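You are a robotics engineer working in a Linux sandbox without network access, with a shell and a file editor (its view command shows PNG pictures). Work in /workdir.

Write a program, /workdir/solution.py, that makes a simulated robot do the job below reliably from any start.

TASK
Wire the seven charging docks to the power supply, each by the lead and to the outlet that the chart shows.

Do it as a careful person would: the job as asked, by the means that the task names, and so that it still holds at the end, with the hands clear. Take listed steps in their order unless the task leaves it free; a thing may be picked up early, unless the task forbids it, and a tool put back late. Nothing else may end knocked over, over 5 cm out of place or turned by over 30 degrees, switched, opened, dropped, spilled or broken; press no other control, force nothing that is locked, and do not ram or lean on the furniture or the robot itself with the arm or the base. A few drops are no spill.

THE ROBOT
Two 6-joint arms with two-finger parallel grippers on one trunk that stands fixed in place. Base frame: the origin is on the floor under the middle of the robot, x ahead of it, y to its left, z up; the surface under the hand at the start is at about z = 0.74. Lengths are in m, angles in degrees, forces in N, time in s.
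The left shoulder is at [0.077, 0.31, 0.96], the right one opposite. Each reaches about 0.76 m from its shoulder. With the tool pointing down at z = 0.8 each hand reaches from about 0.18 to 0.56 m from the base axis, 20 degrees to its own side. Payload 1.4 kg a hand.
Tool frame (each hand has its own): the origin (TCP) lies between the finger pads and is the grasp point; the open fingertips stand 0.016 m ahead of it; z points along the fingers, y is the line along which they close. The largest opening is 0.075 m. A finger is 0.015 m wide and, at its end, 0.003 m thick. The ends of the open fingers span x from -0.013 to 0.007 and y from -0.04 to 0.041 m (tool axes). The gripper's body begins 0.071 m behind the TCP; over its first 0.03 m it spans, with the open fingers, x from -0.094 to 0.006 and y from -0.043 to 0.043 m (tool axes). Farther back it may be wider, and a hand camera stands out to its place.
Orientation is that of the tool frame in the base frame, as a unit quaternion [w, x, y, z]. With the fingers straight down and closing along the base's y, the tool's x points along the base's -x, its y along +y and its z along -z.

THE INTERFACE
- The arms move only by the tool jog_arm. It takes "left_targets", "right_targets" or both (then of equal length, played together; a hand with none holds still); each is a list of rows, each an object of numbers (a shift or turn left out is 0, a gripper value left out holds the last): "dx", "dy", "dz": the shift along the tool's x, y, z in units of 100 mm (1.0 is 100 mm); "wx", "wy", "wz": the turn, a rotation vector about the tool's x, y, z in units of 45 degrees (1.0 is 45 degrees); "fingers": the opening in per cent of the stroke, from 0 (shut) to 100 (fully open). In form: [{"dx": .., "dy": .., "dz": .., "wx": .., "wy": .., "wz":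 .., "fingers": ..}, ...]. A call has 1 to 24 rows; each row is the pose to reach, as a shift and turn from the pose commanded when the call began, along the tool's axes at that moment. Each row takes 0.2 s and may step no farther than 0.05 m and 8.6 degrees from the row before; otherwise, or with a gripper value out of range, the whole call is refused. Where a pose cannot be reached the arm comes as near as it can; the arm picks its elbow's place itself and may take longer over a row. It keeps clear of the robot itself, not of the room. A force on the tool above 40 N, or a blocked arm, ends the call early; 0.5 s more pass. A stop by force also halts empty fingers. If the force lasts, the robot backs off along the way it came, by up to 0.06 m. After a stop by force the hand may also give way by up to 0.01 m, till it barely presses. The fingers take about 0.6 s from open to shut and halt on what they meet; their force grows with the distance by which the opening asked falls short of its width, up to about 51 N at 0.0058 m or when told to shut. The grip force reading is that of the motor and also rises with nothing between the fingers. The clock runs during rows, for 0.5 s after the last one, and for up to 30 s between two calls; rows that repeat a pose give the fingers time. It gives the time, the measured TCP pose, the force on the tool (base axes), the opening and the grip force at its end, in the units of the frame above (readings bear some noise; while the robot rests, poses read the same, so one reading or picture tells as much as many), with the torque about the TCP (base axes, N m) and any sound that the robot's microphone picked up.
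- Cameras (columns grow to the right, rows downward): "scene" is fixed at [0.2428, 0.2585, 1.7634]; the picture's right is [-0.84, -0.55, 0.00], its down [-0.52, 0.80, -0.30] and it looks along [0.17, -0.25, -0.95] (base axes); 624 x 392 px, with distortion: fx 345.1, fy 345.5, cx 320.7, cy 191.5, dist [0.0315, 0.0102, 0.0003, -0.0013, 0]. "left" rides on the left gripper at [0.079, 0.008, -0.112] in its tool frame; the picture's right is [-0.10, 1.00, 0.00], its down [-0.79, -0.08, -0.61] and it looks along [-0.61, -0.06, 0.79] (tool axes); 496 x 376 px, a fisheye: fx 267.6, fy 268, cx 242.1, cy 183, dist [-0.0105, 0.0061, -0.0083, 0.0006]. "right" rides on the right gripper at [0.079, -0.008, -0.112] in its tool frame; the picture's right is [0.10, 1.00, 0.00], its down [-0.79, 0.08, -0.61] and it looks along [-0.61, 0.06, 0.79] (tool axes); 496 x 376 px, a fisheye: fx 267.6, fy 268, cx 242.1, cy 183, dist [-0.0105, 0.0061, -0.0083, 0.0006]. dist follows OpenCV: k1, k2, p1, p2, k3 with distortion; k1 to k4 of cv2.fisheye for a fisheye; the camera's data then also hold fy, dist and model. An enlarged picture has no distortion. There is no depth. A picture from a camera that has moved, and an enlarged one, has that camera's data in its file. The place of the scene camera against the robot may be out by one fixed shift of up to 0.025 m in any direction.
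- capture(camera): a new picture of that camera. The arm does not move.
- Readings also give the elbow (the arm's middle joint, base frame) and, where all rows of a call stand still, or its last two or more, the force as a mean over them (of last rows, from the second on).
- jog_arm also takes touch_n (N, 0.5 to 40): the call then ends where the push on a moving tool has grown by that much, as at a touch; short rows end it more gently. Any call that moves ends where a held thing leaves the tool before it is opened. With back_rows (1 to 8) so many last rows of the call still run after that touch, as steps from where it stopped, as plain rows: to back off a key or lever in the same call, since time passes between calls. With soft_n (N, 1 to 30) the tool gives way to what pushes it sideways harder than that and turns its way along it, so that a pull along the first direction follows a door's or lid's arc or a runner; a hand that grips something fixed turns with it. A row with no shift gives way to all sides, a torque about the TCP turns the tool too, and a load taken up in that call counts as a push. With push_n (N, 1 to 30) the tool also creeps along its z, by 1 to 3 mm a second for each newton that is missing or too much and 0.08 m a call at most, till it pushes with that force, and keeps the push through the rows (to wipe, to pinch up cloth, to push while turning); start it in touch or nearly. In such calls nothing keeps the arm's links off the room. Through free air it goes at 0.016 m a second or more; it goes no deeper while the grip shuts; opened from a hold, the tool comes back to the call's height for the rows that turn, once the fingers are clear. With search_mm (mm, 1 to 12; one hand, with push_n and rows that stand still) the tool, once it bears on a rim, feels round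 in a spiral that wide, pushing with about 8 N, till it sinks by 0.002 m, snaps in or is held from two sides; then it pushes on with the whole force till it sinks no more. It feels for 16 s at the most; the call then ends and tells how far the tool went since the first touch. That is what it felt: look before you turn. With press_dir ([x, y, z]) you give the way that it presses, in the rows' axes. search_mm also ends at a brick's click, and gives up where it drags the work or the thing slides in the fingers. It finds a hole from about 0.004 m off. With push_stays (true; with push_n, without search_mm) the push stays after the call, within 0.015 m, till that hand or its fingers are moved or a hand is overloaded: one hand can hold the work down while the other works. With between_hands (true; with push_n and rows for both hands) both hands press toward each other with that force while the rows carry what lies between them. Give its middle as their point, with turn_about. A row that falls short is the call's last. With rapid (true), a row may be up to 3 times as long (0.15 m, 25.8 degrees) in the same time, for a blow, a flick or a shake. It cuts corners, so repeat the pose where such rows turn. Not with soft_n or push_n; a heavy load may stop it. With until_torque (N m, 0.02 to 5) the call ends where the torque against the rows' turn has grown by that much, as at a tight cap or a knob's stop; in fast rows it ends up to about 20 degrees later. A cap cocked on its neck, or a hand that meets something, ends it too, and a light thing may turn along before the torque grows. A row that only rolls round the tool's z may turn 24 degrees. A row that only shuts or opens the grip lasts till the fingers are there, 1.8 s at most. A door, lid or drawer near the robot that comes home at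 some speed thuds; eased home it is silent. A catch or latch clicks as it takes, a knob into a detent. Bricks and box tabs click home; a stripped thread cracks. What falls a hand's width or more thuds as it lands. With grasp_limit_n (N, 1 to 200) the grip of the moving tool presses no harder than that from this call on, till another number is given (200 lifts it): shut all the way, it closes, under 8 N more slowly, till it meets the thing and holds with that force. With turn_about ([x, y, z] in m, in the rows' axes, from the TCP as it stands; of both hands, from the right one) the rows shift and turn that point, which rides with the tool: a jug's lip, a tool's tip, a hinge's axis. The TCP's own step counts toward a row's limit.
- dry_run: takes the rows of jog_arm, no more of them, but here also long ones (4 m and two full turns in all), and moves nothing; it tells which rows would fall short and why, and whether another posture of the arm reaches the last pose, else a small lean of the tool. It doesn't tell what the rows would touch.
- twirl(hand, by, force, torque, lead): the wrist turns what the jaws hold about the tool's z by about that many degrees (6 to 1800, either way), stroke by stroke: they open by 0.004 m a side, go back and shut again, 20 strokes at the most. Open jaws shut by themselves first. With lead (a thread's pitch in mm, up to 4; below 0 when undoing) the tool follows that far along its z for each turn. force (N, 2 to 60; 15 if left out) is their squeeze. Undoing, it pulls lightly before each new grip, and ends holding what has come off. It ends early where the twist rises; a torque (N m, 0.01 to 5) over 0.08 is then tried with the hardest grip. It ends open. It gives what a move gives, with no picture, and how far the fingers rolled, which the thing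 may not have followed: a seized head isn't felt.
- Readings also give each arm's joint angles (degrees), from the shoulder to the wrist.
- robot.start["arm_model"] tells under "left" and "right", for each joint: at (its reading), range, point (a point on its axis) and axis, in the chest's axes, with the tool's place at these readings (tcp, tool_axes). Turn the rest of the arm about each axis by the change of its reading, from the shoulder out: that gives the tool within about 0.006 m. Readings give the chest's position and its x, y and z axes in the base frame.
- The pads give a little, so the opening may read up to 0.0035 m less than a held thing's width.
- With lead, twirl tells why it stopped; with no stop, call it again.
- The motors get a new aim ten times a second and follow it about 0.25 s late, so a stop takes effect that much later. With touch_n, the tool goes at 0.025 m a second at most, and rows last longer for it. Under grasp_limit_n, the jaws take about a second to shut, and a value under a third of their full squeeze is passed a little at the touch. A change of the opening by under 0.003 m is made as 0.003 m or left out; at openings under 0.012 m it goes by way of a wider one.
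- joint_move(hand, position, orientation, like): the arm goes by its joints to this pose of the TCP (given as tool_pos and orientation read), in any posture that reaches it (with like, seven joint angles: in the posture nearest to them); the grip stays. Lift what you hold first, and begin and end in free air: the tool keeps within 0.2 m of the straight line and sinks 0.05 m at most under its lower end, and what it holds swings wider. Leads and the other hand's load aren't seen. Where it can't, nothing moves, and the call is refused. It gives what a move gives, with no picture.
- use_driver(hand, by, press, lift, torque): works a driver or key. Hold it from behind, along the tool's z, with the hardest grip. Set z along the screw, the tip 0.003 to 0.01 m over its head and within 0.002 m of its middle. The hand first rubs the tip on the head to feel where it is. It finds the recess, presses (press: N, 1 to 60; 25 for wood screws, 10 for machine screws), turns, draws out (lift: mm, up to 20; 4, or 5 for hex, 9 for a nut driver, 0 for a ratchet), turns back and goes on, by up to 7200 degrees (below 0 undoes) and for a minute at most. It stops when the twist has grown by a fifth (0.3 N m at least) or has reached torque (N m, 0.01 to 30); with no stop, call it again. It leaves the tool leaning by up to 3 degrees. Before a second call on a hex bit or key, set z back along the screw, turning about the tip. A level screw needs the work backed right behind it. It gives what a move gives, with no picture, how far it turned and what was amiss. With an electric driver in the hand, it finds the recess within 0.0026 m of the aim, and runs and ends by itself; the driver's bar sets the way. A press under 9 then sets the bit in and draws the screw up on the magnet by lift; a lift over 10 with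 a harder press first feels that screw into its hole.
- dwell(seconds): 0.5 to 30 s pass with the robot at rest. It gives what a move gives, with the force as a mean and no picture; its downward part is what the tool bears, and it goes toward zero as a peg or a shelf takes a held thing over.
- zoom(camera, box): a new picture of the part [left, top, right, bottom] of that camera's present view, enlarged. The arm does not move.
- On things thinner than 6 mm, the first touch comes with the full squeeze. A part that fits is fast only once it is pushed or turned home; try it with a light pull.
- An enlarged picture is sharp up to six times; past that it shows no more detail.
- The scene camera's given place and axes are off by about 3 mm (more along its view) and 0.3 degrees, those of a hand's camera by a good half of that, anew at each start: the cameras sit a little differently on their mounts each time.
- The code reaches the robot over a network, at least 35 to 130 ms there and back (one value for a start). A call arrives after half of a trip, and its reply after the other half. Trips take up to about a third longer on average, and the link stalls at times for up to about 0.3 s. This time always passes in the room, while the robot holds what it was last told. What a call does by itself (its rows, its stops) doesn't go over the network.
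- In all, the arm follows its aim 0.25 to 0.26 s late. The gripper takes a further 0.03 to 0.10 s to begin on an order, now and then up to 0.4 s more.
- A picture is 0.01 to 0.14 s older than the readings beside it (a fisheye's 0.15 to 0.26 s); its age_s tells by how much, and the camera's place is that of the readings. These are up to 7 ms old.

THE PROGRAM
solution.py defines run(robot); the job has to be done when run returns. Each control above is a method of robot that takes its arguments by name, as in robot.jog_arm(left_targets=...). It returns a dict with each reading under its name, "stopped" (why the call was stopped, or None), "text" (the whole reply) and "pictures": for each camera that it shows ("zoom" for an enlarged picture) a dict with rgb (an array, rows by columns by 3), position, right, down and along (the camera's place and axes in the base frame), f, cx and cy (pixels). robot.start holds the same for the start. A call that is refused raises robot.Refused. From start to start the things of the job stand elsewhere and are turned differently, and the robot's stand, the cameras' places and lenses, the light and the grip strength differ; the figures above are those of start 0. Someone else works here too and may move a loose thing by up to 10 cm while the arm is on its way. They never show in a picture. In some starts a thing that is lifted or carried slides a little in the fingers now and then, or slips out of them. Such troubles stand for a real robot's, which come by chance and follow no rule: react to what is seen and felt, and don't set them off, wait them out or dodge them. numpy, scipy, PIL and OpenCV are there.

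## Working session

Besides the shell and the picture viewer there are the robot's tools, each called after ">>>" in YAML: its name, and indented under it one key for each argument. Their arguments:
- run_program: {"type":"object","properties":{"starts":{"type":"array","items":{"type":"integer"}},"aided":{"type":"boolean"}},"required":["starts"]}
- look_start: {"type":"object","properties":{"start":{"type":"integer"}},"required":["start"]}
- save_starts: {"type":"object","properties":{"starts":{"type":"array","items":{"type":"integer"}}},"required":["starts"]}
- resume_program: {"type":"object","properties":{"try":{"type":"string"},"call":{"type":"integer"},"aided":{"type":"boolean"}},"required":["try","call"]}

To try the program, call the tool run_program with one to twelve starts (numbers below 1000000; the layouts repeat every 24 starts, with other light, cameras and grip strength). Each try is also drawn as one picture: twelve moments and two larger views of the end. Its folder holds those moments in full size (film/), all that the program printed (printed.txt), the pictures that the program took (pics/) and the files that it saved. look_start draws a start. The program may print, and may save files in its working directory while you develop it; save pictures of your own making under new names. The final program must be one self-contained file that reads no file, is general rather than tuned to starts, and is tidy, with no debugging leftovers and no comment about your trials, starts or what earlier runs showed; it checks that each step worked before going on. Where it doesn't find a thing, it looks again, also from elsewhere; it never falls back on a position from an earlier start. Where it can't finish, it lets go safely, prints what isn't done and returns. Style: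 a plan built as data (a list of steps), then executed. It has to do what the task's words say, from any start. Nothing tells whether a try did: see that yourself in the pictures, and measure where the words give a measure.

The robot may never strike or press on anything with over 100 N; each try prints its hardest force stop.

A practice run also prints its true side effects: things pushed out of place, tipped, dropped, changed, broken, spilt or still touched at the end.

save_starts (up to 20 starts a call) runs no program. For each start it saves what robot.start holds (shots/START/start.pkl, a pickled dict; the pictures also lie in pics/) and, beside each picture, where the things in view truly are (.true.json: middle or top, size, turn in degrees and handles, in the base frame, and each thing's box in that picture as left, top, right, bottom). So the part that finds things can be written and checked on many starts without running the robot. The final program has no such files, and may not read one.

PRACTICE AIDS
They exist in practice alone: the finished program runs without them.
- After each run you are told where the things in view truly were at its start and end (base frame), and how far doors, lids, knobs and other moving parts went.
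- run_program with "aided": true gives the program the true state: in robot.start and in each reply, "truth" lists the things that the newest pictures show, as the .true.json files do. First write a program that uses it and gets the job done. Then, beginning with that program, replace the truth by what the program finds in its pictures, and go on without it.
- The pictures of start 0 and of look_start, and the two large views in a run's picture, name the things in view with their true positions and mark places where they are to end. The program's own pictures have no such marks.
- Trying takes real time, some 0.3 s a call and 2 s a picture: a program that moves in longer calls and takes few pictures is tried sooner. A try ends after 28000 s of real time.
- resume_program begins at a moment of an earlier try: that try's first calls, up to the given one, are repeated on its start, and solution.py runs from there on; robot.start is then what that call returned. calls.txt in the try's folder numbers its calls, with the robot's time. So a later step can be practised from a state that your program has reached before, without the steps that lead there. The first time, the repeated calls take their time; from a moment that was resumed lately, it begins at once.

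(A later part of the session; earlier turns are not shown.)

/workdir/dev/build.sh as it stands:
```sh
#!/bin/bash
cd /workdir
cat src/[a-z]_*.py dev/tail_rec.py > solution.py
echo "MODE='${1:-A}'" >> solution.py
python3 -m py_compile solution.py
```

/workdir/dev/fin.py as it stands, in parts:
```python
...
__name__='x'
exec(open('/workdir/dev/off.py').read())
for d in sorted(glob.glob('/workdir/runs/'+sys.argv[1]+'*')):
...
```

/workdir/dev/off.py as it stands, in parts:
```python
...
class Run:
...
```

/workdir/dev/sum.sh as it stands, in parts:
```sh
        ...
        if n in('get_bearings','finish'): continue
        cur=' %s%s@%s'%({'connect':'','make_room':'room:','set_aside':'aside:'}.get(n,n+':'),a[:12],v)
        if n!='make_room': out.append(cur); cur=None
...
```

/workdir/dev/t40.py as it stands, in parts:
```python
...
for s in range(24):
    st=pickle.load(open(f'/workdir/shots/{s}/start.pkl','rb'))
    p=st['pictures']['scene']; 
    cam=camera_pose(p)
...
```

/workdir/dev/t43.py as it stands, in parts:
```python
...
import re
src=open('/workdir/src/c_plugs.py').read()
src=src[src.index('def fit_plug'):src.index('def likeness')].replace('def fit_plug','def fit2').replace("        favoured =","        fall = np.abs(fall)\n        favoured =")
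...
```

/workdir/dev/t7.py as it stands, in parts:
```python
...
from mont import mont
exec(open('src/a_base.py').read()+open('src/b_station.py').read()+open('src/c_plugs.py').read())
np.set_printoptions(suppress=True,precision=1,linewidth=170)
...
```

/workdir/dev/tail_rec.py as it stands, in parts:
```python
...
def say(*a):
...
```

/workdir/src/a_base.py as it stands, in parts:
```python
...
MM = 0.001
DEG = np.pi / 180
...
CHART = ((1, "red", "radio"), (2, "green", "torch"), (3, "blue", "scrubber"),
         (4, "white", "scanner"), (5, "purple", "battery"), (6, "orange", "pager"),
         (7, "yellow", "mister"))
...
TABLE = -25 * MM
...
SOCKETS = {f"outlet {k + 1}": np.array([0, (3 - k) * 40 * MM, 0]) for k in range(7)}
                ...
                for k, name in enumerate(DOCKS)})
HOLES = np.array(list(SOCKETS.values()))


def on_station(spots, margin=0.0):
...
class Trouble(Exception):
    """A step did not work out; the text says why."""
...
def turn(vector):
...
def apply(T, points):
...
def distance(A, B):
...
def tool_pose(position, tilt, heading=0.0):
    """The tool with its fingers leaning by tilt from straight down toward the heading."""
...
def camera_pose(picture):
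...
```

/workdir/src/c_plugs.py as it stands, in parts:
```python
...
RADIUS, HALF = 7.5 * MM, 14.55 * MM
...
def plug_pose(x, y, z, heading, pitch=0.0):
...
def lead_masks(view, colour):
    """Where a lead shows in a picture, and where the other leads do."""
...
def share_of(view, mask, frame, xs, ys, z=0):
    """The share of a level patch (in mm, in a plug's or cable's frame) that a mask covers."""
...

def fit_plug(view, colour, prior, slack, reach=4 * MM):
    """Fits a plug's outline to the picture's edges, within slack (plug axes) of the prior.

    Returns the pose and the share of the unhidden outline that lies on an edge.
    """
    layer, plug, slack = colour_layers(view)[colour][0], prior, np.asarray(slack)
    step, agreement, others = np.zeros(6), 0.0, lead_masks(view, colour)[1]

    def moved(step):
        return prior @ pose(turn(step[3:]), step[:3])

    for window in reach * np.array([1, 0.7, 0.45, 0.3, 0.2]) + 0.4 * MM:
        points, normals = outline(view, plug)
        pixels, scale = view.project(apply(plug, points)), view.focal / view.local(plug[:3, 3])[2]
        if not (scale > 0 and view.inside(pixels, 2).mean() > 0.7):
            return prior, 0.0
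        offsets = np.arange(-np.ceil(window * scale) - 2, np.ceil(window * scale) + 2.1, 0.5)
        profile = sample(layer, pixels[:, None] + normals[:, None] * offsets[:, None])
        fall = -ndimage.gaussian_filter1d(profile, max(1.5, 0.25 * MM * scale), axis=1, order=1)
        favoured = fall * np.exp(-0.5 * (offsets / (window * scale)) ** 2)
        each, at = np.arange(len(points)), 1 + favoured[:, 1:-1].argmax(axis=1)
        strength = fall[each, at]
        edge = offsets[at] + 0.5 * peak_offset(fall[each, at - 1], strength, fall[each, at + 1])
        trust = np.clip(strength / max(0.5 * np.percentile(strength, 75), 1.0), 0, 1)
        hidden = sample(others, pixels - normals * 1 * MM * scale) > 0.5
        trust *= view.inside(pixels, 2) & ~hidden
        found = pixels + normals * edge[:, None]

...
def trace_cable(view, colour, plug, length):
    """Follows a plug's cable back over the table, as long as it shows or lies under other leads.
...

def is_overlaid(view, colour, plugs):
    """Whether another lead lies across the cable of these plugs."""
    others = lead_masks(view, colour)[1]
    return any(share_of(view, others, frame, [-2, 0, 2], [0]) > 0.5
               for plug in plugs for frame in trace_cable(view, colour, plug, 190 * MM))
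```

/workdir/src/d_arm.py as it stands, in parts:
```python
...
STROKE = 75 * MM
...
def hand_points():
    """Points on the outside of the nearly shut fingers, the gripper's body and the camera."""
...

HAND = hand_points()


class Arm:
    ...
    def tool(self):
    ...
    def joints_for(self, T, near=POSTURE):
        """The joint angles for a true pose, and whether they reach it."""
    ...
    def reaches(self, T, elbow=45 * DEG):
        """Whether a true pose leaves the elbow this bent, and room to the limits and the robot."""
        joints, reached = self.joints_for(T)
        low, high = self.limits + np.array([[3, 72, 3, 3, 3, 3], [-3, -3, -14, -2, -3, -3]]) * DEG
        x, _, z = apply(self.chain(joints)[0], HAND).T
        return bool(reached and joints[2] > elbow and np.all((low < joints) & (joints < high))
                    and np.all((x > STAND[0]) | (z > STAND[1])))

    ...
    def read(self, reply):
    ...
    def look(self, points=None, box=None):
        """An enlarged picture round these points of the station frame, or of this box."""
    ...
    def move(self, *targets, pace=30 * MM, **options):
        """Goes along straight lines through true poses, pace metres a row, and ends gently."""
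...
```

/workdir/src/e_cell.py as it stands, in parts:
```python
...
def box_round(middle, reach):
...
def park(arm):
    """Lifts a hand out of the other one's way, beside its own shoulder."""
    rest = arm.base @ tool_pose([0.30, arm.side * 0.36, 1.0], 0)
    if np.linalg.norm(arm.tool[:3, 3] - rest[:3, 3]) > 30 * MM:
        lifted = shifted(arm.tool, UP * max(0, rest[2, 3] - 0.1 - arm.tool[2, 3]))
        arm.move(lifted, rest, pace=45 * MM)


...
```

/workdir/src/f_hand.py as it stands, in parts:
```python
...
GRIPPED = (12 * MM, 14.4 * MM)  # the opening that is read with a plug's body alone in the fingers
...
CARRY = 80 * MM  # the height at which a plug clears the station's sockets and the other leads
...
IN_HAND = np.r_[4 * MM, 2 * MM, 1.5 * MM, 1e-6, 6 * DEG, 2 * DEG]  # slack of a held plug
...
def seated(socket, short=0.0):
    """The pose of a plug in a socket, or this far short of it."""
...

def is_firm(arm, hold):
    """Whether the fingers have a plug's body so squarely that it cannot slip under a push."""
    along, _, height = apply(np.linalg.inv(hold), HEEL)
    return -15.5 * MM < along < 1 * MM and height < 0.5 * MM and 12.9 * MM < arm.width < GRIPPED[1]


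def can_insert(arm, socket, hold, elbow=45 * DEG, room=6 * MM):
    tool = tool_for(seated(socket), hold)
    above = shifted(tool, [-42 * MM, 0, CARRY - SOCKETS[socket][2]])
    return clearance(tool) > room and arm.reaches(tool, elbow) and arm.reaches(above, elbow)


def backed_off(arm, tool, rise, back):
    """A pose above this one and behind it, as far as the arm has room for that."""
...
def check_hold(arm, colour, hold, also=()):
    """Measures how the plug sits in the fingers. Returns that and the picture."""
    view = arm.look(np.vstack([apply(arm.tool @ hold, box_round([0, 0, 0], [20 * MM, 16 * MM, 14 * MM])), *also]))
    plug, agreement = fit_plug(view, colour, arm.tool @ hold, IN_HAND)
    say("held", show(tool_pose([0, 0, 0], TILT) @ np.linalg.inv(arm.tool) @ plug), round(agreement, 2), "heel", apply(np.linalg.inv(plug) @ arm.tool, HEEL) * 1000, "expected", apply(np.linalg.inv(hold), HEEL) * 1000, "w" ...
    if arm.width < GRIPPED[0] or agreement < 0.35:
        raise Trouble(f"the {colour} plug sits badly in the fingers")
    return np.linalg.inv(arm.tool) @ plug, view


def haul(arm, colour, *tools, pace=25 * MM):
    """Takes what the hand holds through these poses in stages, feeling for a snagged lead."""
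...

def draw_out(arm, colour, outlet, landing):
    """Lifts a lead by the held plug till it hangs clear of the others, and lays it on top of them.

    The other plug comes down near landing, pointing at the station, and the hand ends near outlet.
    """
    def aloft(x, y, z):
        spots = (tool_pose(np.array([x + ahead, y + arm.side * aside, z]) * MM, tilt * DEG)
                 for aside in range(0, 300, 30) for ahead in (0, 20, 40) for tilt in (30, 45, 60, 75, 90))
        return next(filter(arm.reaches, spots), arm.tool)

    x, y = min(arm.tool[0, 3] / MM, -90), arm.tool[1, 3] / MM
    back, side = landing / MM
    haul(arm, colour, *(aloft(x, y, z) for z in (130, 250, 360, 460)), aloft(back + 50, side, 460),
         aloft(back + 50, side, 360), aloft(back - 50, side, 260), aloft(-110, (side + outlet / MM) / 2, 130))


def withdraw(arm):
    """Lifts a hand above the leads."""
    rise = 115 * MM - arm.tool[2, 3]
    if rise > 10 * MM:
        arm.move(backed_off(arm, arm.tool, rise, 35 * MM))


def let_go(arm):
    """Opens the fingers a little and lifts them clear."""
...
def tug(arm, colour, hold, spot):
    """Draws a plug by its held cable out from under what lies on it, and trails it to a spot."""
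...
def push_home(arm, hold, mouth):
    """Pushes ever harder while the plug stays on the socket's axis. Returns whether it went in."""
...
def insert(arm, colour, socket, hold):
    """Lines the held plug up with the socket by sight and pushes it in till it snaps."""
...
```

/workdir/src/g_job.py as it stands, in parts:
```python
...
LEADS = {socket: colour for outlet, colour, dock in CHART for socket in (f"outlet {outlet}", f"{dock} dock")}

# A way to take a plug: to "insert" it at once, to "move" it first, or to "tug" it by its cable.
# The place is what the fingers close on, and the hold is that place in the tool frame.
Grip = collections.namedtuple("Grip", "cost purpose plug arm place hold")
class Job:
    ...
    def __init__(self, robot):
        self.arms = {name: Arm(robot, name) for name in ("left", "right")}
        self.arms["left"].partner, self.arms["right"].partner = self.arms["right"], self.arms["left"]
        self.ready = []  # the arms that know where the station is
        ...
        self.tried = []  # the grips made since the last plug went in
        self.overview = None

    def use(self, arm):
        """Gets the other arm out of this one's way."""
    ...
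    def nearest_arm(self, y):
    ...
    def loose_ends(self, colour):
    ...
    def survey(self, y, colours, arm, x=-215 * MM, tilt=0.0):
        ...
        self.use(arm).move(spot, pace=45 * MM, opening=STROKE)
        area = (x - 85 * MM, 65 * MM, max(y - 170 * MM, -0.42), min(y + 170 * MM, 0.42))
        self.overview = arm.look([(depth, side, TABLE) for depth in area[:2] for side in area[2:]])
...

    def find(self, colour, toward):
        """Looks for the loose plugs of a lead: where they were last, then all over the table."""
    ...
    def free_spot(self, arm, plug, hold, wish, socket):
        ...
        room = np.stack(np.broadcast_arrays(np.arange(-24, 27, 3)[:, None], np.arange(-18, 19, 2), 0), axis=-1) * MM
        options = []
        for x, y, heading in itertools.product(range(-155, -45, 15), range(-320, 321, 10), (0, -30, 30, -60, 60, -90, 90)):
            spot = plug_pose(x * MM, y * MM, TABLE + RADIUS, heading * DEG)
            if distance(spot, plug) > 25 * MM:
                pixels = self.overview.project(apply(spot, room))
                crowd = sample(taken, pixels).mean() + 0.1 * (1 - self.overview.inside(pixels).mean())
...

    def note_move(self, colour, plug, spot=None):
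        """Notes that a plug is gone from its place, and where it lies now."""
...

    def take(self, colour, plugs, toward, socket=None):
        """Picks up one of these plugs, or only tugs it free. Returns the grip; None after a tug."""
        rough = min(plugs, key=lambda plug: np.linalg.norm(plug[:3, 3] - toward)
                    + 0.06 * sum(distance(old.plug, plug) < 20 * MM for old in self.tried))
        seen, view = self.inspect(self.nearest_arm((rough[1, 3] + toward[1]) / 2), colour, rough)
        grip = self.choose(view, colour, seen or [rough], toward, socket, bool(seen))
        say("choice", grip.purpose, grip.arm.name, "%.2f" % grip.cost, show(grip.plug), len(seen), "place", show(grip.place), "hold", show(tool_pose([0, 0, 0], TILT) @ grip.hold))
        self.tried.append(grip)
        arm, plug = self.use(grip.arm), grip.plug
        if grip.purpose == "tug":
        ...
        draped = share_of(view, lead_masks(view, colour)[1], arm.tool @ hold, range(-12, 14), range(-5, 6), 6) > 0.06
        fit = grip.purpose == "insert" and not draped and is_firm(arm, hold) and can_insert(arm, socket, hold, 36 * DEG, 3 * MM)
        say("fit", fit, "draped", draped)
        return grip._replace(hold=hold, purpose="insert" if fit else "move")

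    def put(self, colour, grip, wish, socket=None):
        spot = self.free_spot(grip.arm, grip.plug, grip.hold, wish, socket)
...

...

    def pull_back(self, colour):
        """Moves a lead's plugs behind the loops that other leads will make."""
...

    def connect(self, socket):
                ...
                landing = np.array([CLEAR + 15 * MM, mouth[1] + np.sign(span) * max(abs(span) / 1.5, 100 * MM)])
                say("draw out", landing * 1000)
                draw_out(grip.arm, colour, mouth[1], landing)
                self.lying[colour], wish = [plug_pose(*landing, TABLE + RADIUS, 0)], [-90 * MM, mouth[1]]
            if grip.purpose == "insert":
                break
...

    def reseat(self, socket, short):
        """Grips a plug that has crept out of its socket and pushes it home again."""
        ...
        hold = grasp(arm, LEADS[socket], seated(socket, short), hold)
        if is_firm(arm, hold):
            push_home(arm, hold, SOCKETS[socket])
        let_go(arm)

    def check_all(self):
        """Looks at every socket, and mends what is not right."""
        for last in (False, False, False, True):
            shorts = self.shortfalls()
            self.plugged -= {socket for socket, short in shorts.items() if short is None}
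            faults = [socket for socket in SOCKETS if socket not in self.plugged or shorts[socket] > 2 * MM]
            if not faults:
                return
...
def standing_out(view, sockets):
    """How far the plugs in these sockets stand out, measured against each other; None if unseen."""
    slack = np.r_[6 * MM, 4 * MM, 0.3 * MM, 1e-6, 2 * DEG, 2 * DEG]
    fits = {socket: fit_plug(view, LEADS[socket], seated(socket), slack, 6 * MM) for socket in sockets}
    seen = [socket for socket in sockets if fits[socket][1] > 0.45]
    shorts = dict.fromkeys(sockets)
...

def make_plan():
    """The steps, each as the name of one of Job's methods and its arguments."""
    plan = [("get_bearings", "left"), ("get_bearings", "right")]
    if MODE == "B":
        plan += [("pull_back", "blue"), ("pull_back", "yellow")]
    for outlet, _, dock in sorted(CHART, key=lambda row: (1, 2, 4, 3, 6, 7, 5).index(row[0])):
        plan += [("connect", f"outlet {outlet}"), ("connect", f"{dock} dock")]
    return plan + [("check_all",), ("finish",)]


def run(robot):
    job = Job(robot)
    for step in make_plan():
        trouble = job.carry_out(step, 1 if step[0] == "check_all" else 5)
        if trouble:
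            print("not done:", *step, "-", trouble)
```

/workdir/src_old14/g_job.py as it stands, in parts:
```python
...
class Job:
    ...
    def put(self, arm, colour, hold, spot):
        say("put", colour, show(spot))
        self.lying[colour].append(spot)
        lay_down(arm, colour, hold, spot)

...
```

```bash
cd /workdir; cp -r src src_old16; python3 - <<'P'
import re
def sub(f,a,b,n=1):
    p='/workdir/src/'+f; s=open(p).read(); assert s.count(a)>=1,(f,a); assert n==0 or s.count(a)==n,(f,a,s.count(a)); open(p,'w').write(s.replace(a,b))
# white plug in the fingers
sub('c_plugs.py','def fit_plug(view, colour, prior, slack, reach=4 * MM):','def fit_plug(view, colour, prior, slack, reach=4 * MM, shaded=False):')
sub('c_plugs.py','''    Returns the pose and the share of the unhidden outline that lies on an edge.
''','''    Returns the pose and the share of the unhidden outline that lies on an edge. A shaded plug
    may be darker than what is behind it.
''')
sub('c_plugs.py','''        favoured = fall *''','''        fall = np.abs(fall) if shaded else fall
        favoured = fall *''')
sub('f_hand.py','fit_plug(view, colour, arm.tool @ hold, IN_HAND)','fit_plug(view, colour, arm.tool @ hold, IN_HAND, shaded=colour == "white")')
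# room
sub('a_base.py','''HOLES = np.array(list(SOCKETS.values()))
''','''HOLES = np.array(list(SOCKETS.values()))
BENCH = (-415 * MM, 440 * MM, 200 * MM)  # the wall on the right; the side and top of the things on the left
''')
sub('d_arm.py','''        """Whether a true pose leaves the elbow this bent, and room to the limits and the robot."""
        joints, reached = self.joints_for(T)
''','''        """Whether a true pose leaves the elbow this bent, and room to the limits, robot and bench."""
        _, side, level = apply(T, np.vstack([HAND, WRIST_MOTORS])).T
        if np.any((side < BENCH[0]) | ((side > BENCH[1]) & (level < BENCH[2]))):
            return False
        joints, reached = self.joints_for(T)
''')
sub('d_arm.py','''HAND = hand_points()
''','''HAND = hand_points()
WRIST_MOTORS = np.array([(0, y, z) for y in (-68, 68) for z in (-130, -230)]) * MM
''')
sub('e_cell.py','arm.side * 0.36, 1.0]','arm.side * 0.33, 1.0]')
# firmness and clearance
sub('f_hand.py','''def is_firm(arm, hold):''','''def is_firm(arm, hold, margin=0.0):''')
sub('f_hand.py','''    return -15.5 * MM < along < 1 * MM and height < 0.5 * MM and 12.9 * MM < arm.width < GRIPPED[1]''',
'''    return abs(along + 7.5 * MM) < 8.5 * MM - margin and height < 1 * MM - margin and 12.9 * MM < arm.width < GRIPPED[1]''')
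sub('f_hand.py','elbow=45 * DEG, room=6 * MM','elbow=45 * DEG, room=7 * MM')
s=open('/workdir/src/f_hand.py').read()
a=s.index('def draw_out'); b=s.index('def withdraw')
s=s[:a]+'''def draw_out(arm, colour, landing, toward):
    """Lifts a lead by the held plug till it hangs clear of the others, and lays it on top of them.

    The plug is tipped up as it rises, so that what lies on it slides off. The other plug comes
    down near landing, and the hand ends beside that, on the side of toward.
    """
    def aloft(x, y, z, tilts=(30, 45, 60, 75, 90)):
        spots = (tool_pose(np.array([x + ahead, y + arm.side * aside, z]) * MM, tilt * DEG)
                 for aside in range(0, 300, 30) for ahead in (0, 20, 40) for tilt in tilts)
        return next(filter(arm.reaches, spots), arm.tool)

    x, y = min(arm.tool[0, 3] / MM, -80), np.clip(arm.tool[1, 3] / MM, -330, 360)
    back, side = landing / MM
    offset = np.copysign(max(abs(toward / MM - side) / 2, 60), toward / MM - side)
    haul(arm, colour, *(aloft(x, y, z, (75, 60, 45, 90)) for z in (130, 250, 360, 460)), aloft(back + 30, side, 460),
         aloft(back + 30, side, 370), aloft(back - 50, side, 260), aloft(-110, side + offset, 130))


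'''+s[b:]
open('/workdir/src/f_hand.py','w').write(s)

sub('g_job.py','''
# A way to take a plug''','''
# Where a lead's free plug is laid if it has to be moved: clear of the loops made before its turn.
LANES = {colour: np.array(spot) * MM for colour, spot in (
    ("white", (-150, 20)), ("orange", (-120, -200)), ("purple", (-120, -200)), ("yellow", (-120, -40)),
    ("blue", (-120, 140)), ("red", (-120, 220)), ("green", (-110, 360)))}

# A way to take a plug''')
sub('g_job.py','max(y - 170 * MM, -0.42), min(y + 170 * MM, 0.42))','max(y - 170 * MM, -385 * MM), min(y + 170 * MM, 425 * MM))')
sub('g_job.py','range(-320, 321, 10)','range(-320, 381, 10)')
sub('g_job.py','''        options = []
        for x, y, heading''','''        plugs = np.array([other[:3, 3] for others in self.lying.values() for other in others] + [plug[:3, 3]])
        options = []
        for x, y, heading''')
sub('g_job.py','''            if distance(spot, plug) > 25 * MM:
                pixels''','''            if np.linalg.norm(plugs - spot[:3, 3], axis=1).min() > 30 * MM:
                pixels''')
sub('g_job.py','''        fit = grip.purpose == "insert" and not draped and is_firm(arm, hold) and can_insert(arm, socket, hold, 36 * DEG, 3 * MM)''',
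'''        fit = (grip.purpose == "insert" and not draped and is_firm(arm, hold, 1 * MM)
               and can_insert(arm, socket, hold, 36 * DEG, 4 * MM))''')
sub('g_job.py','''        self.overview = None
''','''        self.attempted = set()  # the sockets that a plug has been brought to
        self.overview = None
''')
s=open('/workdir/src/g_job.py').read()
a=s.index('    def pull_back'); b=s.index('    def reseat')
s=s[:a]+'''    def move_aside(self, colour, tolerance):
        """Moves the loose plugs of a lead to their lane."""
        lane = LANES[colour]
        for _ in range(4):
            plugs = [plug for plug in self.find(colour, lane[1]) if np.linalg.norm(plug[:2, 3] - lane) > tolerance]
            if not plugs:
                return
            grip = self.take(colour, plugs, np.r_[lane, 0], whole=True)
            if grip:
                self.put(colour, grip, lane - [0, 55 * MM * (self.loose_ends(colour) - 1)])
        raise Trouble(f"the {colour} lead cannot be moved aside")

    def connect(self, socket):
        """Puts a loose plug of the right lead into a socket."""
        colour, mouth = LEADS[socket], SOCKETS[socket]
        if socket in self.attempted:
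            self.attempted.remove(socket)
            short = self.shortfalls({socket})[socket]
            if short is not None:
                return self.reseat(socket, short)
        for _ in range(6):
            grip = self.take(colour, self.find(colour, mouth[1]), mouth, socket)
            if grip and grip.purpose == "insert":
                break
            if grip:
                self.put(colour, grip, (grip.arm.tool @ grip.hold)[:2, 3], socket)
        else:
            raise Trouble(f"the {colour} plug cannot be brought to {socket}")
        self.attempted.add(socket)
        insert(grip.arm, colour, socket, grip.hold)
        self.attempted.remove(socket)
        self.plugged.add(socket)
        self.tried.clear()
        let_go(grip.arm)

    def shortfalls(self, sockets):
        """How far the plug in each of these sockets stands out, as seen from above; None if absent."""
        readings, empty = collections.defaultdict(list), set()
        for y in np.array([200, 70, -70, -200, -270, -135, 0, 135, 270]) * MM:
            near = {socket for socket in self.plugged | sockets if abs(SOCKETS[socket][1] - y) < 135 * MM}
            if all(readings[socket] for socket in near & sockets - empty):
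                continue
            arm = self.use(self.nearest_arm(y))
            spots = [tool_pose([x * MM, y, 203 * MM], tilt * DEG) for x in (-5, -35, -65) for tilt in (15, 22)]
            arm.move(next(filter(arm.reaches, spots), spots[-1]), pace=45 * MM, opening=STROKE)
            view = arm.look(box_round([20 * MM, y, 27 * MM], [60 * MM, 150 * MM, 35 * MM]))
            for socket, short in standing_out(view, near).items():
                leads = np.maximum(*lead_masks(view, LEADS[socket]))
                if short is not None:
                    readings[socket].append(short)
                elif share_of(view, leads, seated(socket), range(-10, 6), range(-4, 5)) < 0.4:
                    empty.add(socket)
        say("shortfalls", {s: np.round(np.array(r) * 1000, 1).tolist() for s, r in sorted(readings.items())}, empty)
        return {socket: np.mean(readings[socket]) if readings[socket] else None if socket in empty else 3 * MM
                for socket in sockets}

'''+s[b:]
a=s.index('    def take('); b=s.index('    def put(')
t=s[a:b]
t=t.replace('def take(self, colour, plugs, toward, socket=None):','def take(self, colour, plugs, toward, socket=None, whole=False):')
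t=t.replace('''        """Picks up one of these plugs, or only tugs it free. Returns the grip; None after a tug."""
''','''        """Picks up one of these plugs, or only tugs it free. Returns the grip; None after a tug.

        A lead with both ends loose is drawn out if it lies under another one or far from its lane.
        """
        lane = LANES[colour]
        astray = self.loose_ends(colour) == 2 and (is_overlaid(self.overview, colour, plugs)
                                                   or any(abs(plug[1, 3] - lane[1]) > 135 * MM for plug in plugs))
''').replace(', whole=False','')
t=t.replace('''        return grip._replace(''','''        self.note_move(colour, plug)
        if astray and is_firm(arm, hold):
            say("draw out", lane * 1000)
            self.lying[colour] = [plug_pose(*lane, TABLE + RADIUS, 0)]
            draw_out(arm, colour, lane, toward[1] if socket else 0)
        return grip._replace(''')
s=s[:a]+t+s[b:]
s=s.replace(', whole=True)',')')
s=s.replace('''        if is_firm(arm, hold):
            push_home(arm, hold, SOCKETS[socket])
        let_go(arm)
''','''        if is_firm(arm, hold):
            push_home(arm, hold, SOCKETS[socket])
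        self.plugged.add(socket)
        let_go(arm)
''')
s=s.replace('''            shorts = self.shortfalls()
            self.plugged -= {socket for socket, short in shorts.items() if short is None}
            faults = [socket for socket in SOCKETS if socket not in self.plugged or shorts[socket] > 2 * MM]
''','''            shorts = self.shortfalls(set(SOCKETS))
            self.plugged = {socket for socket, short in shorts.items() if short is not None}
            faults = [socket for socket in SOCKETS if socket not in self.plugged or abs(shorts[socket]) > 2 * MM]
''')
s=s.replace('''    fits = {socket: fit_plug(view, LEADS[socket], seated(socket), slack, 6 * MM) for socket in sockets}
''','''    fits = {socket: max((fit_plug(view, LEADS[socket], seated(socket, short), slack, 6 * MM) for short in (0, 6 * MM)),
                        key=lambda fit: fit[1]) for socket in sockets}
''')
a=s.index('def make_plan'); b=s.index('def run(')
s=s[:a]+'''def make_plan():
    """The steps, each as the name of one of Job's methods and its arguments.

    The order keeps finished loops off the leads that still wait, and fills each outlet before
    the cable of the dock above it comes to hang in the way.
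    """
    outlet = {colour: ("connect", f"outlet {number}") for number, colour, _ in CHART}
    dock = {colour: ("connect", f"{name} dock") for _, colour, name in CHART}
    plan = [("get_bearings", "right"), ("get_bearings", "left"),
            ("move_aside", "green", 130 * MM), outlet["white"], ("move_aside", "white", 45 * MM)]
    for colour in ("orange", "purple", "yellow", "blue", "red", "green"):
        plan += [outlet[colour], dock[colour]]
    return plan + [dock["white"], ("check_all",), ("finish",)]


'''+s[b:]
open('/workdir/src/g_job.py','w').write(s)
P
sed -n '/def take/,/def move_aside/p' src/g_job.py; dev/build.sh A
```

```text
    def take(self, colour, plugs, toward, socket=None):
        """Picks up one of these plugs, or only tugs it free. Returns the grip; None after a tug.

        A lead with both ends loose is drawn out if it lies under another one or far from its lane.
        """
        lane = LANES[colour]
        astray = self.loose_ends(colour) == 2 and (is_overlaid(self.overview, colour, plugs)
                                                   or any(abs(plug[1, 3] - lane[1]) > 135 * MM for plug in plugs))
        rough = min(plugs, key=lambda plug: np.linalg.norm(plug[:3, 3] - toward)
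                    + 0.06 * sum(distance(old.plug, plug) < 20 * MM for old in self.tried))
        seen, view = self.inspect(self.nearest_arm((rough[1, 3] + toward[1]) / 2), colour, rough)
        grip = self.choose(view, colour, seen or [rough], toward, socket, bool(seen))
        say("choice", grip.purpose, grip.arm.name, "%.2f" % grip.cost, show(grip.plug), len(seen), "place", show(grip.place), "hold", show(tool_pose([0, 0, 0], TILT) @ grip.hold))
        self.tried.append(grip)
        arm, plug = self.use(grip.arm), grip.plug
        if grip.purpose == "tug":
            hold = grip.hold @ pose(position=[distance(grip.place, plug), 0, RADIUS - CABLE])
            spot = self.free_spot(arm, plug, hold, [min(plug[0, 3] - 40 * MM, CLEAR), plug[1, 3]], socket)
            say("tug", colour, show(spot))
            grasp_cable(arm, colour, grip.place, grip.hold)
            self.note_move(colour, plug, spot)
            tug(arm, colour, hold, spot)
            return None
        hold = grasp(arm, colour, plug, grip.hold, view.camera[:3, 3] - plug[:3, 3])
        arm.move(backed_off(arm, arm.tool, 12 * MM, 20 * MM), backed_off(arm, arm.tool, 40 * MM, 36 * MM), pace=10 * MM)
        hold, view = check_hold(arm, colour, hold)
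        draped = share_of(view, lead_masks(view, colour)[1], arm.tool @ hold, range(-12, 14), range(-5, 6), 6) > 0.06
        fit = (grip.purpose == "insert" and not draped and is_firm(arm, hold, 1 * MM)
               and can_insert(arm, socket, hold, 36 * DEG, 4 * MM))
        say("fit", fit, "draped", draped)
        self.note_move(colour, plug)
        if astray and is_firm(arm, hold):
            say("draw out", lane * 1000)
            self.lying[colour] = [plug_pose(*lane, TABLE + RADIUS, 0)]
            draw_out(arm, colour, lane, toward[1] if socket else 0)
        return grip._replace(hold=hold, purpose="insert" if fit else "move")

    def put(self, colour, grip, wish, socket=None):
        spot = self.free_spot(grip.arm, grip.plug, grip.hold, wish, socket)
        say("put", colour, show(spot))
        self.note_move(colour, grip.plug, spot)
        lay_down(grip.arm, colour, grip.hold, spot)

    # The steps of the plan.

    def get_bearings(self, hand):
        """Learns where the station is for one hand, and where the plugs lie on its side."""
        arm = self.use(self.arms[hand])
        calibrate(arm)
        if arm not in self.ready:
            self.ready.append(arm)
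        for y in (70 * MM, 230 * MM):
            self.survey(arm.side * y, COLOURS, arm)

    def move_aside(self, colour, tolerance):
```

```bash
cd /workdir; cat > dev/t44.py <<'P'
__name__='x'
exec(open('/workdir/dev/off.py').read())
r=Run('016_start7')
ks=[k for k,d in enumerate(r.views) if d['hand']=='left' and d['tool'][1,3]>0.19 and ('survey' in d['tag'] or 'calibrate' in d['tag'])]
print([(k,(r.views[k]['tool'][:3,3]*1000).round()) for k in ks])
P
python3 dev/t44.py; cat > dev/t45.py <<'P'
exec(open('/workdir/dev/off.py').read())
Y0={13:-.07,7:-.02,22:-.07,2:-.12}
ims=[]
for s,y0 in Y0.items():
    st=pickle.load(open(f'/workdir/shots/{s}/start.pkl','rb'))
    p=st['pictures']['scene']; cam=camera_pose(p); print(s,cam[:3,3]-[.4955,y0,.7645])
    K=np.array([[p['f'],0,p['cx']],[0,p.get('fy',p['f']),p['cy']],[0,0,1]])
    row=[]
    for z in (-0.025,0.075,0.125,0.175):
        xs=np.arange(0.1,-0.3,-0.001); ys=np.arange(0.65,0.3,-0.001)
        G=np.stack(np.broadcast_arrays(xs[:,None],ys,z),-1)+[.4955,y0,.7645]
        L=(G-cam[:3,3])@cam[:3,:3]
        px=cv2.projectPoints(L.reshape(-1,3),np.zeros(3),np.zeros(3),K,np.array(p['dist']))[0].reshape(len(xs),len(ys),2).astype(np.float32)
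        im=cv2.remap(np.ascontiguousarray(p['rgb'][:,:,::-1]),px,None,cv2.INTER_LINEAR)
        for y in (0.4,0.45,0.5): c=int((0.65-y)*1000); cv2.line(im,(c,0),(c,400),(0,255,255),1)
        cv2.line(im,(0,100),(350,100),(0,255,255),1); cv2.line(im,(0,200),(350,200),(0,255,255),1)
        cv2.putText(im,'%d z%d'%(s,z*1000),(3,14),0,0.5,(0,0,255),1); row.append(im)
    ims.append(np.hstack(row))
cv2.imwrite('v/a.png',np.vstack(ims[:3]))
P
python3 dev/t45.py
```

```text
[(4, array([-91., 199., 128.])), (9, array([-213.,  231.,  160.])), (20, array([-214.,  289.,  162.])), (26, array([-215.,  312.,  160.])), (38, array([-214.,  208.,  163.])), (44, array([-217.,  272.,  158.]))]
13 [-0.85  1.77  1.01]
7 [-0.37  0.32  1.29]
22 [-0.36  1.27  0.34]
2 [-0.83  1.92  0.71]
```

View /workdir/v/a.png

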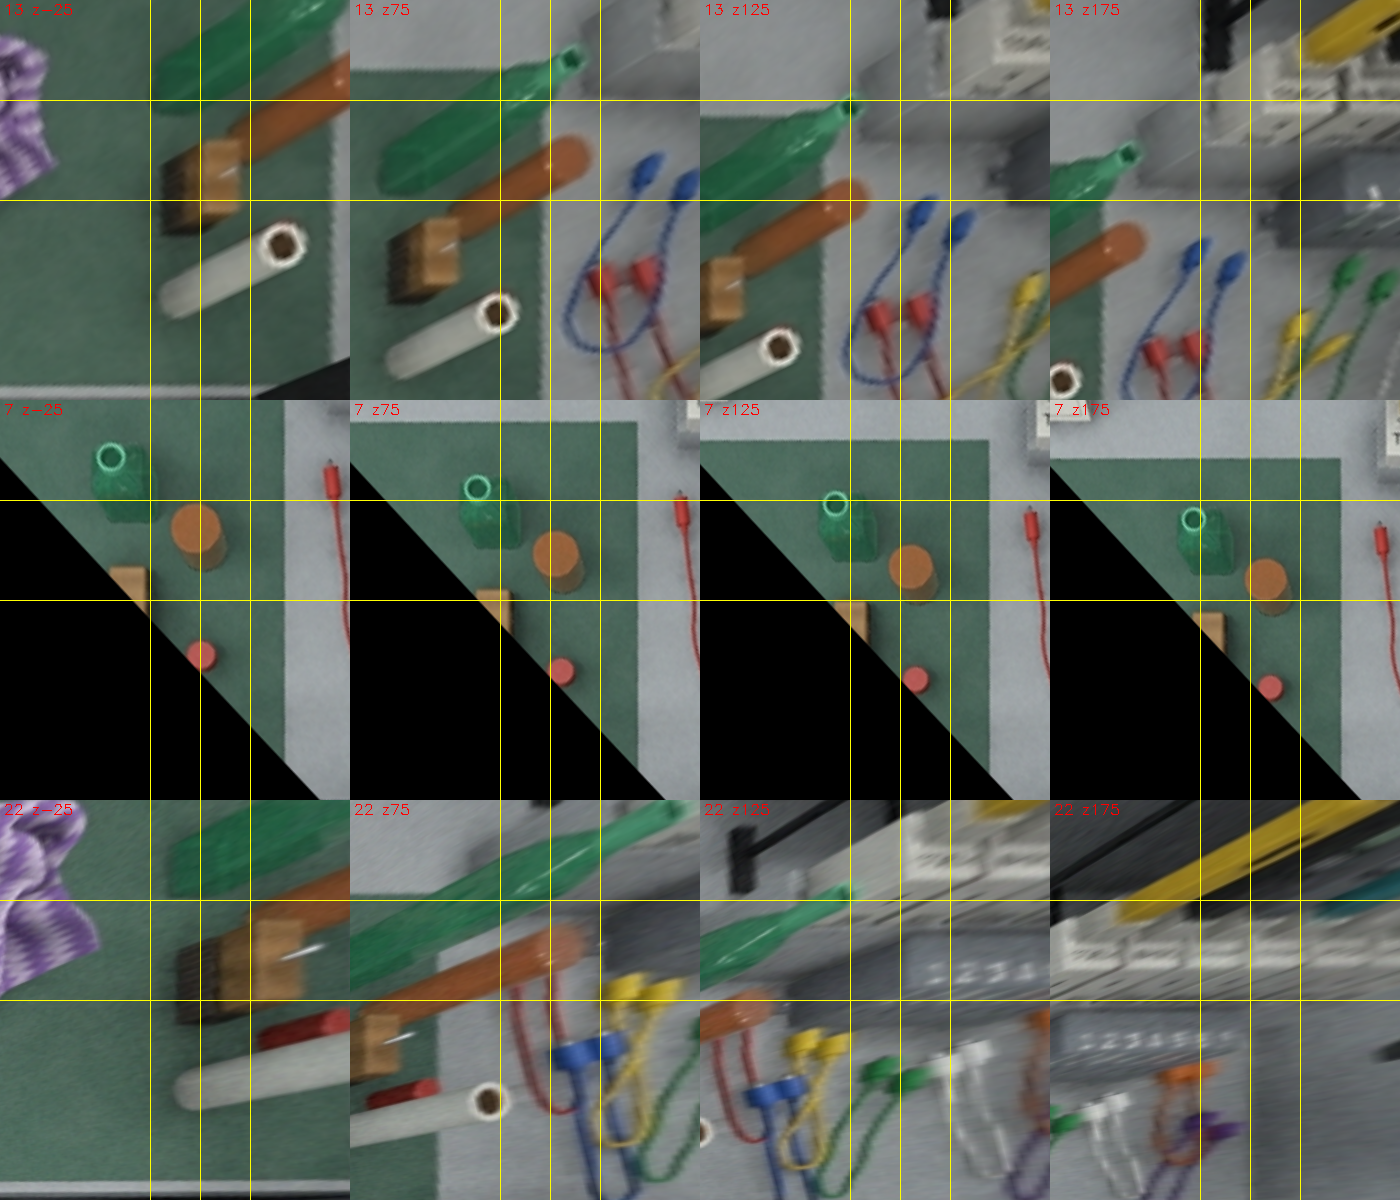

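```bash
cd /workdir; cat > dev/t46.py <<'P'
exec(open('/workdir/dev/off.py').read())
import json
Y={}
for s in range(24):
    st=pickle.load(open(f'/workdir/shots/{s}/start.pkl','rb'))
    p=st['pictures']['scene']; cam=camera_pose(p)
    xs=np.arange(0.5,0.25,-0.002); ys=np.arange(0.45,0.15,-0.002)
    G=np.stack(np.broadcast_arrays(xs[:,None],ys,0.74),-1)
    L=(G-cam[:3,3])@cam[:3,:3]
    K=np.array([[p['f'],0,p['cx']],[0,p.get('fy',p['f']),p['cy']],[0,0,1]])
    px=cv2.projectPoints(L.reshape(-1,3),np.zeros(3),np.zeros(3),K,np.array(p['dist']))[0].reshape(len(xs),len(ys),2).astype(np.float32)
    im=cv2.remap(np.ascontiguousarray(p['rgb']),px,None,cv2.INTER_LINEAR).astype(float)
    g=((im[...,1]-im[...,0])/(im[...,1]+1)>0.22)&(im[...,1]>im[...,2])
    prof=g.mean(0); e=ys[np.argmin(np.diff(ndimage.uniform_filter1d(prof,3)))]
    y0=e-0.365; Y[s]=y0
    th=json.load(open(glob.glob(f'/workdir/shots/{s}/pics/*scene*.true.json')[0]))['things']
    out=''
    for c in ('red','blue','yellow','green','white','orange','purple'):
        ps=[np.array(t['centre']) for t in th if t['name']==c+' plug']
        out+=' %s %-19s'%(c[0],' '.join('%d,%d'%((q[0]-.4955)*1000,(q[1]-y0)*1000) for q in ps))
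    print('%2d %.3f'%(s,y0),out)
P
python3 dev/t46.py
```

```text
 0 -0.041  r -4,281 12,237       b -125,227 -122,182   y -44,135 -43,89      g -72,51 -68,5        w -88,-49 -92,-95     o                     p                    
 1 -0.067  r -149,183 -125,144   b -40,109 -24,66      y -91,23 -90,-23      g -31,-60 -39,-106    w -104,-147 -104,-193 o                     p                    
 2 -0.153  r -29,352 -12,309     b -130,216 -133,198   y -46,145 -56,100     g -100,56 -103,10     w -124,-32 -125,-78   o                     p                    
 3 -0.043  r 3,271 21,228        b -64,246 -62,200     y -114,145 -104,100   g -39,115 -30,70      w -102,-32 -83,-74    o                     p                    
 4 -0.041  r 10,286 37,249       b -41,220 -44,171     y -80,133 -87,87      g -87,44 -94,0        w -69,-57 -78,-102    o                     p                    
 5 -0.067  r -87,355 -73,310     b 31,325 43,280       y -120,171 -114,125   g -98,88 -98,42       w -117,-15 -92,-53    o                     p                    
 6 -0.107  r 1,302 27,263        b -102,210 -130,175   y -93,118 -110,75     g -29,25 -46,-16      w -71,-90 -69,-136    o                     p                    
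 7 -0.015  r 5,308 11,262        b -139,193 -116,147   y -48,149 -69,104     g -37,47 -58,7        w -97,-82 -112,-125   o                     p                    
 8 -0.103  r 2,287 -11,245       b -54,183 -77,150     y -64,88 -55,43       g -51,-4 -43,-49      w -63,-94 -50,-138    o                     p                    
 9 -0.183  r -97,308 -118,266    b -39,222 -30,177     y -129,115 -123,70    g -36,91 -23,47       w -67,-49 -53,-92     o                     p                    
10 -0.171  r -128,374 -120,329   b -54,247 -45,202     y -119,163 -130,120   g -47,125 -41,80      w -123,-1 -122,-40    o                     p                    
11 -0.075  r 13,275 23,229       b -80,229 -76,182     y -93,108 -89,62      g -25,124 -24,78      w -99,-50 -92,-95     o                     p                    
12 -0.045  r -9,305 16,267       b -98,223 -114,180    y -98,140 -101,94     g -29,48 -56,11       w -99,-49 -109,-94    o                     p                    
13 -0.109  r -128,343 -121,299   b -12,297 -30,255     y -101,177 -125,137   g -34,116 -52,73      w -38,16 -53,-26      o                     p                    
14 -0.059  r -170,331 -149,297   b 17,291 -9,254       y -50,153 -69,110     g -106,56 -113,11     w -36,-32 -23,-76     o                     p                    
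15 -0.063  r -144,333 -116,296   b 7,322 15,276        y -94,176 -76,134     g -88,81 -78,36       w -53,-2 -51,-48      o                     p                    
16 0.085  r 9,63 19,18          b -105,1 -119,-40     y -52,-58 -55,-103    g -85,-185 -67,-227   w -122,-274 -111,-318 o                     p                    
17 -0.059  r -3,252 13,202       b -92,185 -116,147    y -78,94 -102,54      g -74,3 -71,-42       w -61,-85 -63,-131    o                     p                    
18 -0.047  r 19,315 14,270       b -110,224 -109,179   y -29,213 -38,167     g -63,46 -74,2        w -53,-42 -61,-87     o                     p                    
19 -0.115  r -5,299 11,257       b -21,199 -39,153     y -92,102 -94,56      g -70,15 -74,-30      w -82,-73 -72,-118    o                     p                    
20 -0.181  r 23,295 34,250       b -113,218 -119,173   y -91,117 -85,71      g -70,28 -69,-17      w -114,-65 -108,-108  o                     p                    
21 0.069  r -95,235 -87,189     b -79,134 -80,88      y -106,15 -104,-31    g -37,-60 -37,-106    w -131,-149 -120,-193 o                     p                    
22 -0.131  r 1,346 15,302        b -112,273 -99,228    y -30,212 -37,166     g -73,93 -91,51       w -67,-1 -47,-42      o                     p                    
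23 -0.041  r 6,336 5,290         b -41,229 -23,188     y -88,146 -114,108    g -30,88 -43,44       w -44,-23 -30,-66     o                     p                    
```

```bash
cd /workdir; python3 - <<'P'
def sub(f,a,b,n=1):
    p='/workdir/src/'+f; s=open(p).read(); assert s.count(a)>=1,(f,a); assert n==0 or s.count(a)==n,(f,a,s.count(a)); open(p,'w').write(s.replace(a,b))
def between(f,a,b,new):
    p='/workdir/src/'+f; s=open(p).read(); i=s.index(a); j=s.index(b,i) if b else len(s); open(p,'w').write(s[:i]+new+s[j:])
sub('a_base.py','440 * MM, 200 * MM)','410 * MM, 100 * MM)')
between('c_plugs.py','def is_overlaid',None,'''def is_overlaid(view, colour, plugs, covers):
    """Whether a lead of one of the colours in covers lies across the cable of these plugs."""
    frames = [frame for plug in plugs for frame in trace_cable(view, colour, plug, 190 * MM)]
    return any(share_of(view, mask, frame, [-2, 0, 2], [0]) > 0.5
               for mask in (lead_masks(view, cover)[0] for cover in covers) for frame in frames)


''')
between('f_hand.py','def draw_out','def withdraw','''def aloft(arm, x, y, z, tilts=(30, 45, 60, 75, 90)):
    """A pose that the arm reaches at this height, as near to x and y as it can."""
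    spots = (tool_pose([x + ahead * MM, y + arm.side * aside * MM, z], tilt * DEG)
             for aside in range(0, 300, 30) for ahead in (0, 20, 40) for tilt in tilts)
    return next(filter(arm.reaches, spots), arm.tool)


def swing_over(arm, colour, y, height):
    """Takes the held plug sideways in an arc, so that its cable is lifted over the other leads."""
    rise = max(CARRY - arm.tool[2, 3], 0)
    haul(arm, colour, backed_off(arm, arm.tool, rise, 0.3 * rise), aloft(arm, -55 * MM, y, height))


def draw_out(arm, colour, landing, toward):
    """Lifts a lead by the held plug till it hangs clear of the others, and lays it on top of them.

    The plug is tipped up as it rises, so that what lies on it slides off. The other plug comes
    down near landing, and the hand ends beside that, on the side of toward.
    """
    x, y = min(arm.tool[0, 3], -80 * MM), np.clip(arm.tool[1, 3], -330 * MM, 330 * MM)
    back, side = landing
    offset = np.copysign(max(abs(toward - side) / 2, 60 * MM), toward - side)
    up = [aloft(arm, x, y, z * MM, (75, 60, 45, 90)) for z in (130, 250, 360, 460)]
    down = [aloft(arm, back + ahead * MM, side, z * MM) for ahead, z in ((30, 460), (30, 370), (-50, 260))]
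    haul(arm, colour, *up, *down, aloft(arm, -110 * MM, side + offset, 130 * MM))


''')
between('g_job.py',"# Where a lead's free plug","# A way to take a plug","")
between('g_job.py','    def take(','        rough = min','''    def take(self, colour, plugs, toward, landing, socket=None):
        """Picks up one of these plugs, or only tugs it free. Returns the grip; None after a tug.

        A lead that lies under a wired one, or out at the side, is drawn out to landing.
        """
        wired = {LEADS[other] for other in self.plugged}
        astray = colour not in wired and (is_overlaid(self.overview, colour, plugs, wired)
                                          or any(abs(plug[1, 3]) > 340 * MM for plug in plugs))
''')
sub('g_job.py','''            say("draw out", lane * 1000)
            self.lying[colour] = [plug_pose(*lane, TABLE + RADIUS, 0)]
            draw_out(arm, colour, lane, toward[1] if socket else 0)
''','''            say("draw out", landing * 1000)
            self.lying[colour] = [plug_pose(*landing, TABLE + RADIUS, 0)]
            draw_out(arm, colour, landing, toward[1])
''')
sub('g_job.py','''        self.note_move(colour, grip.plug, spot)
        lay_down''','''        self.lying[colour].append(spot)
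        lay_down''')
between('g_job.py','    def move_aside','    def shortfalls','''    def move_aside(self, colour, *spots):
        """Lays the loose plugs of a lead near these spots (mm), which are listed from left to right."""
        spots = np.array(spots) * MM
        for _ in range(len(spots) + 2):
            plugs = self.find(colour, spots[0, 1])
            gaps = np.array([np.linalg.norm(spots - plug[:2, 3], axis=1) for plug in plugs])
            strays = [plug for plug, gap in zip(plugs, gaps) if gap.min() > 35 * MM]
            if not strays:
                return
            plug = max(strays, key=lambda plug: plug[1, 3])
            spot = spots[np.argmax(gaps.min(axis=0) > 25 * MM)]
            grip = self.take(colour, [plug], np.r_[spot, TABLE], spots[0])
            if grip:
                self.put(colour, grip, spot)

    def connect(self, socket):
        """Puts a loose plug of the right lead into a socket."""
        colour, mouth = LEADS[socket], SOCKETS[socket]
        if socket in self.attempted:
            self.attempted.remove(socket)
            short = self.shortfalls({socket})[socket]
            if short is not None:
                return self.reseat(socket, short)
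        mate = next(other for other in LEADS if LEADS[other] == colour and other != socket)
        span = SOCKETS[mate][1] - mouth[1]
        landing = np.array([-120 * MM, np.clip(SOCKETS[mate][1] + np.sign(span) * 30 * MM, -220 * MM, 220 * MM)])
        for _ in range(6):
            grip = self.take(colour, self.find(colour, mouth[1]), mouth, landing, socket)
            if grip and grip.purpose == "insert":
                break
            if grip:
                self.put(colour, grip, (grip.arm.tool @ grip.hold)[:2, 3], socket)
        else:
            raise Trouble(f"the {colour} plug cannot be brought to {socket}")
        if abs(grip.arm.tool[1, 3] - mouth[1]) > 100 * MM and abs(span) < 100 * MM:
            swing_over(grip.arm, colour, mouth[1], (220 if mate in self.plugged else 150) * MM)
        self.attempted.add(socket)
        insert(grip.arm, colour, socket, grip.hold)
        self.attempted.remove(socket)
        self.plugged.add(socket)
        self.tried.clear()
        let_go(grip.arm)

''')
between('g_job.py','    plan = [("get_bearings"','def run(','''    return [("get_bearings", "left"), ("get_bearings", "right"),
            outlet["white"], ("move_aside", "white", (-150, -35)),
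            outlet["orange"], dock["orange"], outlet["purple"], dock["purple"], outlet["yellow"], dock["yellow"],
            ("move_aside", "green", (-135, 125), (-135, 80)),
            outlet["blue"], dock["blue"], outlet["red"], dock["red"], outlet["green"], dock["green"],
            dock["white"], ("check_all",), ("finish",)]


''')
sub('g_job.py','range(-320, 381, 10)','range(-320, 321, 10)')
P
sed -n '/def take/,/def put/p' src/g_job.py; sed -i "s/'set_aside':'aside:'/'move_aside':'aside:'/" dev/sum.sh; dev/build.sh A; python3 -m pyflakes solution.py 2>&1 | head
```

```text
    def take(self, colour, plugs, toward, landing, socket=None):
        """Picks up one of these plugs, or only tugs it free. Returns the grip; None after a tug.

        A lead that lies under a wired one, or out at the side, is drawn out to landing.
        """
        wired = {LEADS[other] for other in self.plugged}
        astray = colour not in wired and (is_overlaid(self.overview, colour, plugs, wired)
                                          or any(abs(plug[1, 3]) > 340 * MM for plug in plugs))
        rough = min(plugs, key=lambda plug: np.linalg.norm(plug[:3, 3] - toward)
                    + 0.06 * sum(distance(old.plug, plug) < 20 * MM for old in self.tried))
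        seen, view = self.inspect(self.nearest_arm((rough[1, 3] + toward[1]) / 2), colour, rough)
        grip = self.choose(view, colour, seen or [rough], toward, socket, bool(seen))
        say("choice", grip.purpose, grip.arm.name, "%.2f" % grip.cost, show(grip.plug), len(seen), "place", show(grip.place), "hold", show(tool_pose([0, 0, 0], TILT) @ grip.hold))
        self.tried.append(grip)
        arm, plug = self.use(grip.arm), grip.plug
        if grip.purpose == "tug":
            hold = grip.hold @ pose(position=[distance(grip.place, plug), 0, RADIUS - CABLE])
            spot = self.free_spot(arm, plug, hold, [min(plug[0, 3] - 40 * MM, CLEAR), plug[1, 3]], socket)
            say("tug", colour, show(spot))
            grasp_cable(arm, colour, grip.place, grip.hold)
            self.note_move(colour, plug, spot)
            tug(arm, colour, hold, spot)
            return None
        hold = grasp(arm, colour, plug, grip.hold, view.camera[:3, 3] - plug[:3, 3])
        arm.move(backed_off(arm, arm.tool, 12 * MM, 20 * MM), backed_off(arm, arm.tool, 40 * MM, 36 * MM), pace=10 * MM)
        hold, view = check_hold(arm, colour, hold)
        draped = share_of(view, lead_masks(view, colour)[1], arm.tool @ hold, range(-12, 14), range(-5, 6), 6) > 0.06
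        fit = (grip.purpose == "insert" and not draped and is_firm(arm, hold, 1 * MM)
               and can_insert(arm, socket, hold, 36 * DEG, 4 * MM))
        say("fit", fit, "draped", draped)
        self.note_move(colour, plug)
        if astray and is_firm(arm, hold):
            say("draw out", landing * 1000)
            self.lying[colour] = [plug_pose(*landing, TABLE + RADIUS, 0)]
            draw_out(arm, colour, landing, toward[1])
        return grip._replace(hold=hold, purpose="insert" if fit else "move")

    def put(self, colour, grip, wish, socket=None):
python3.13: No module named pyflakes
```

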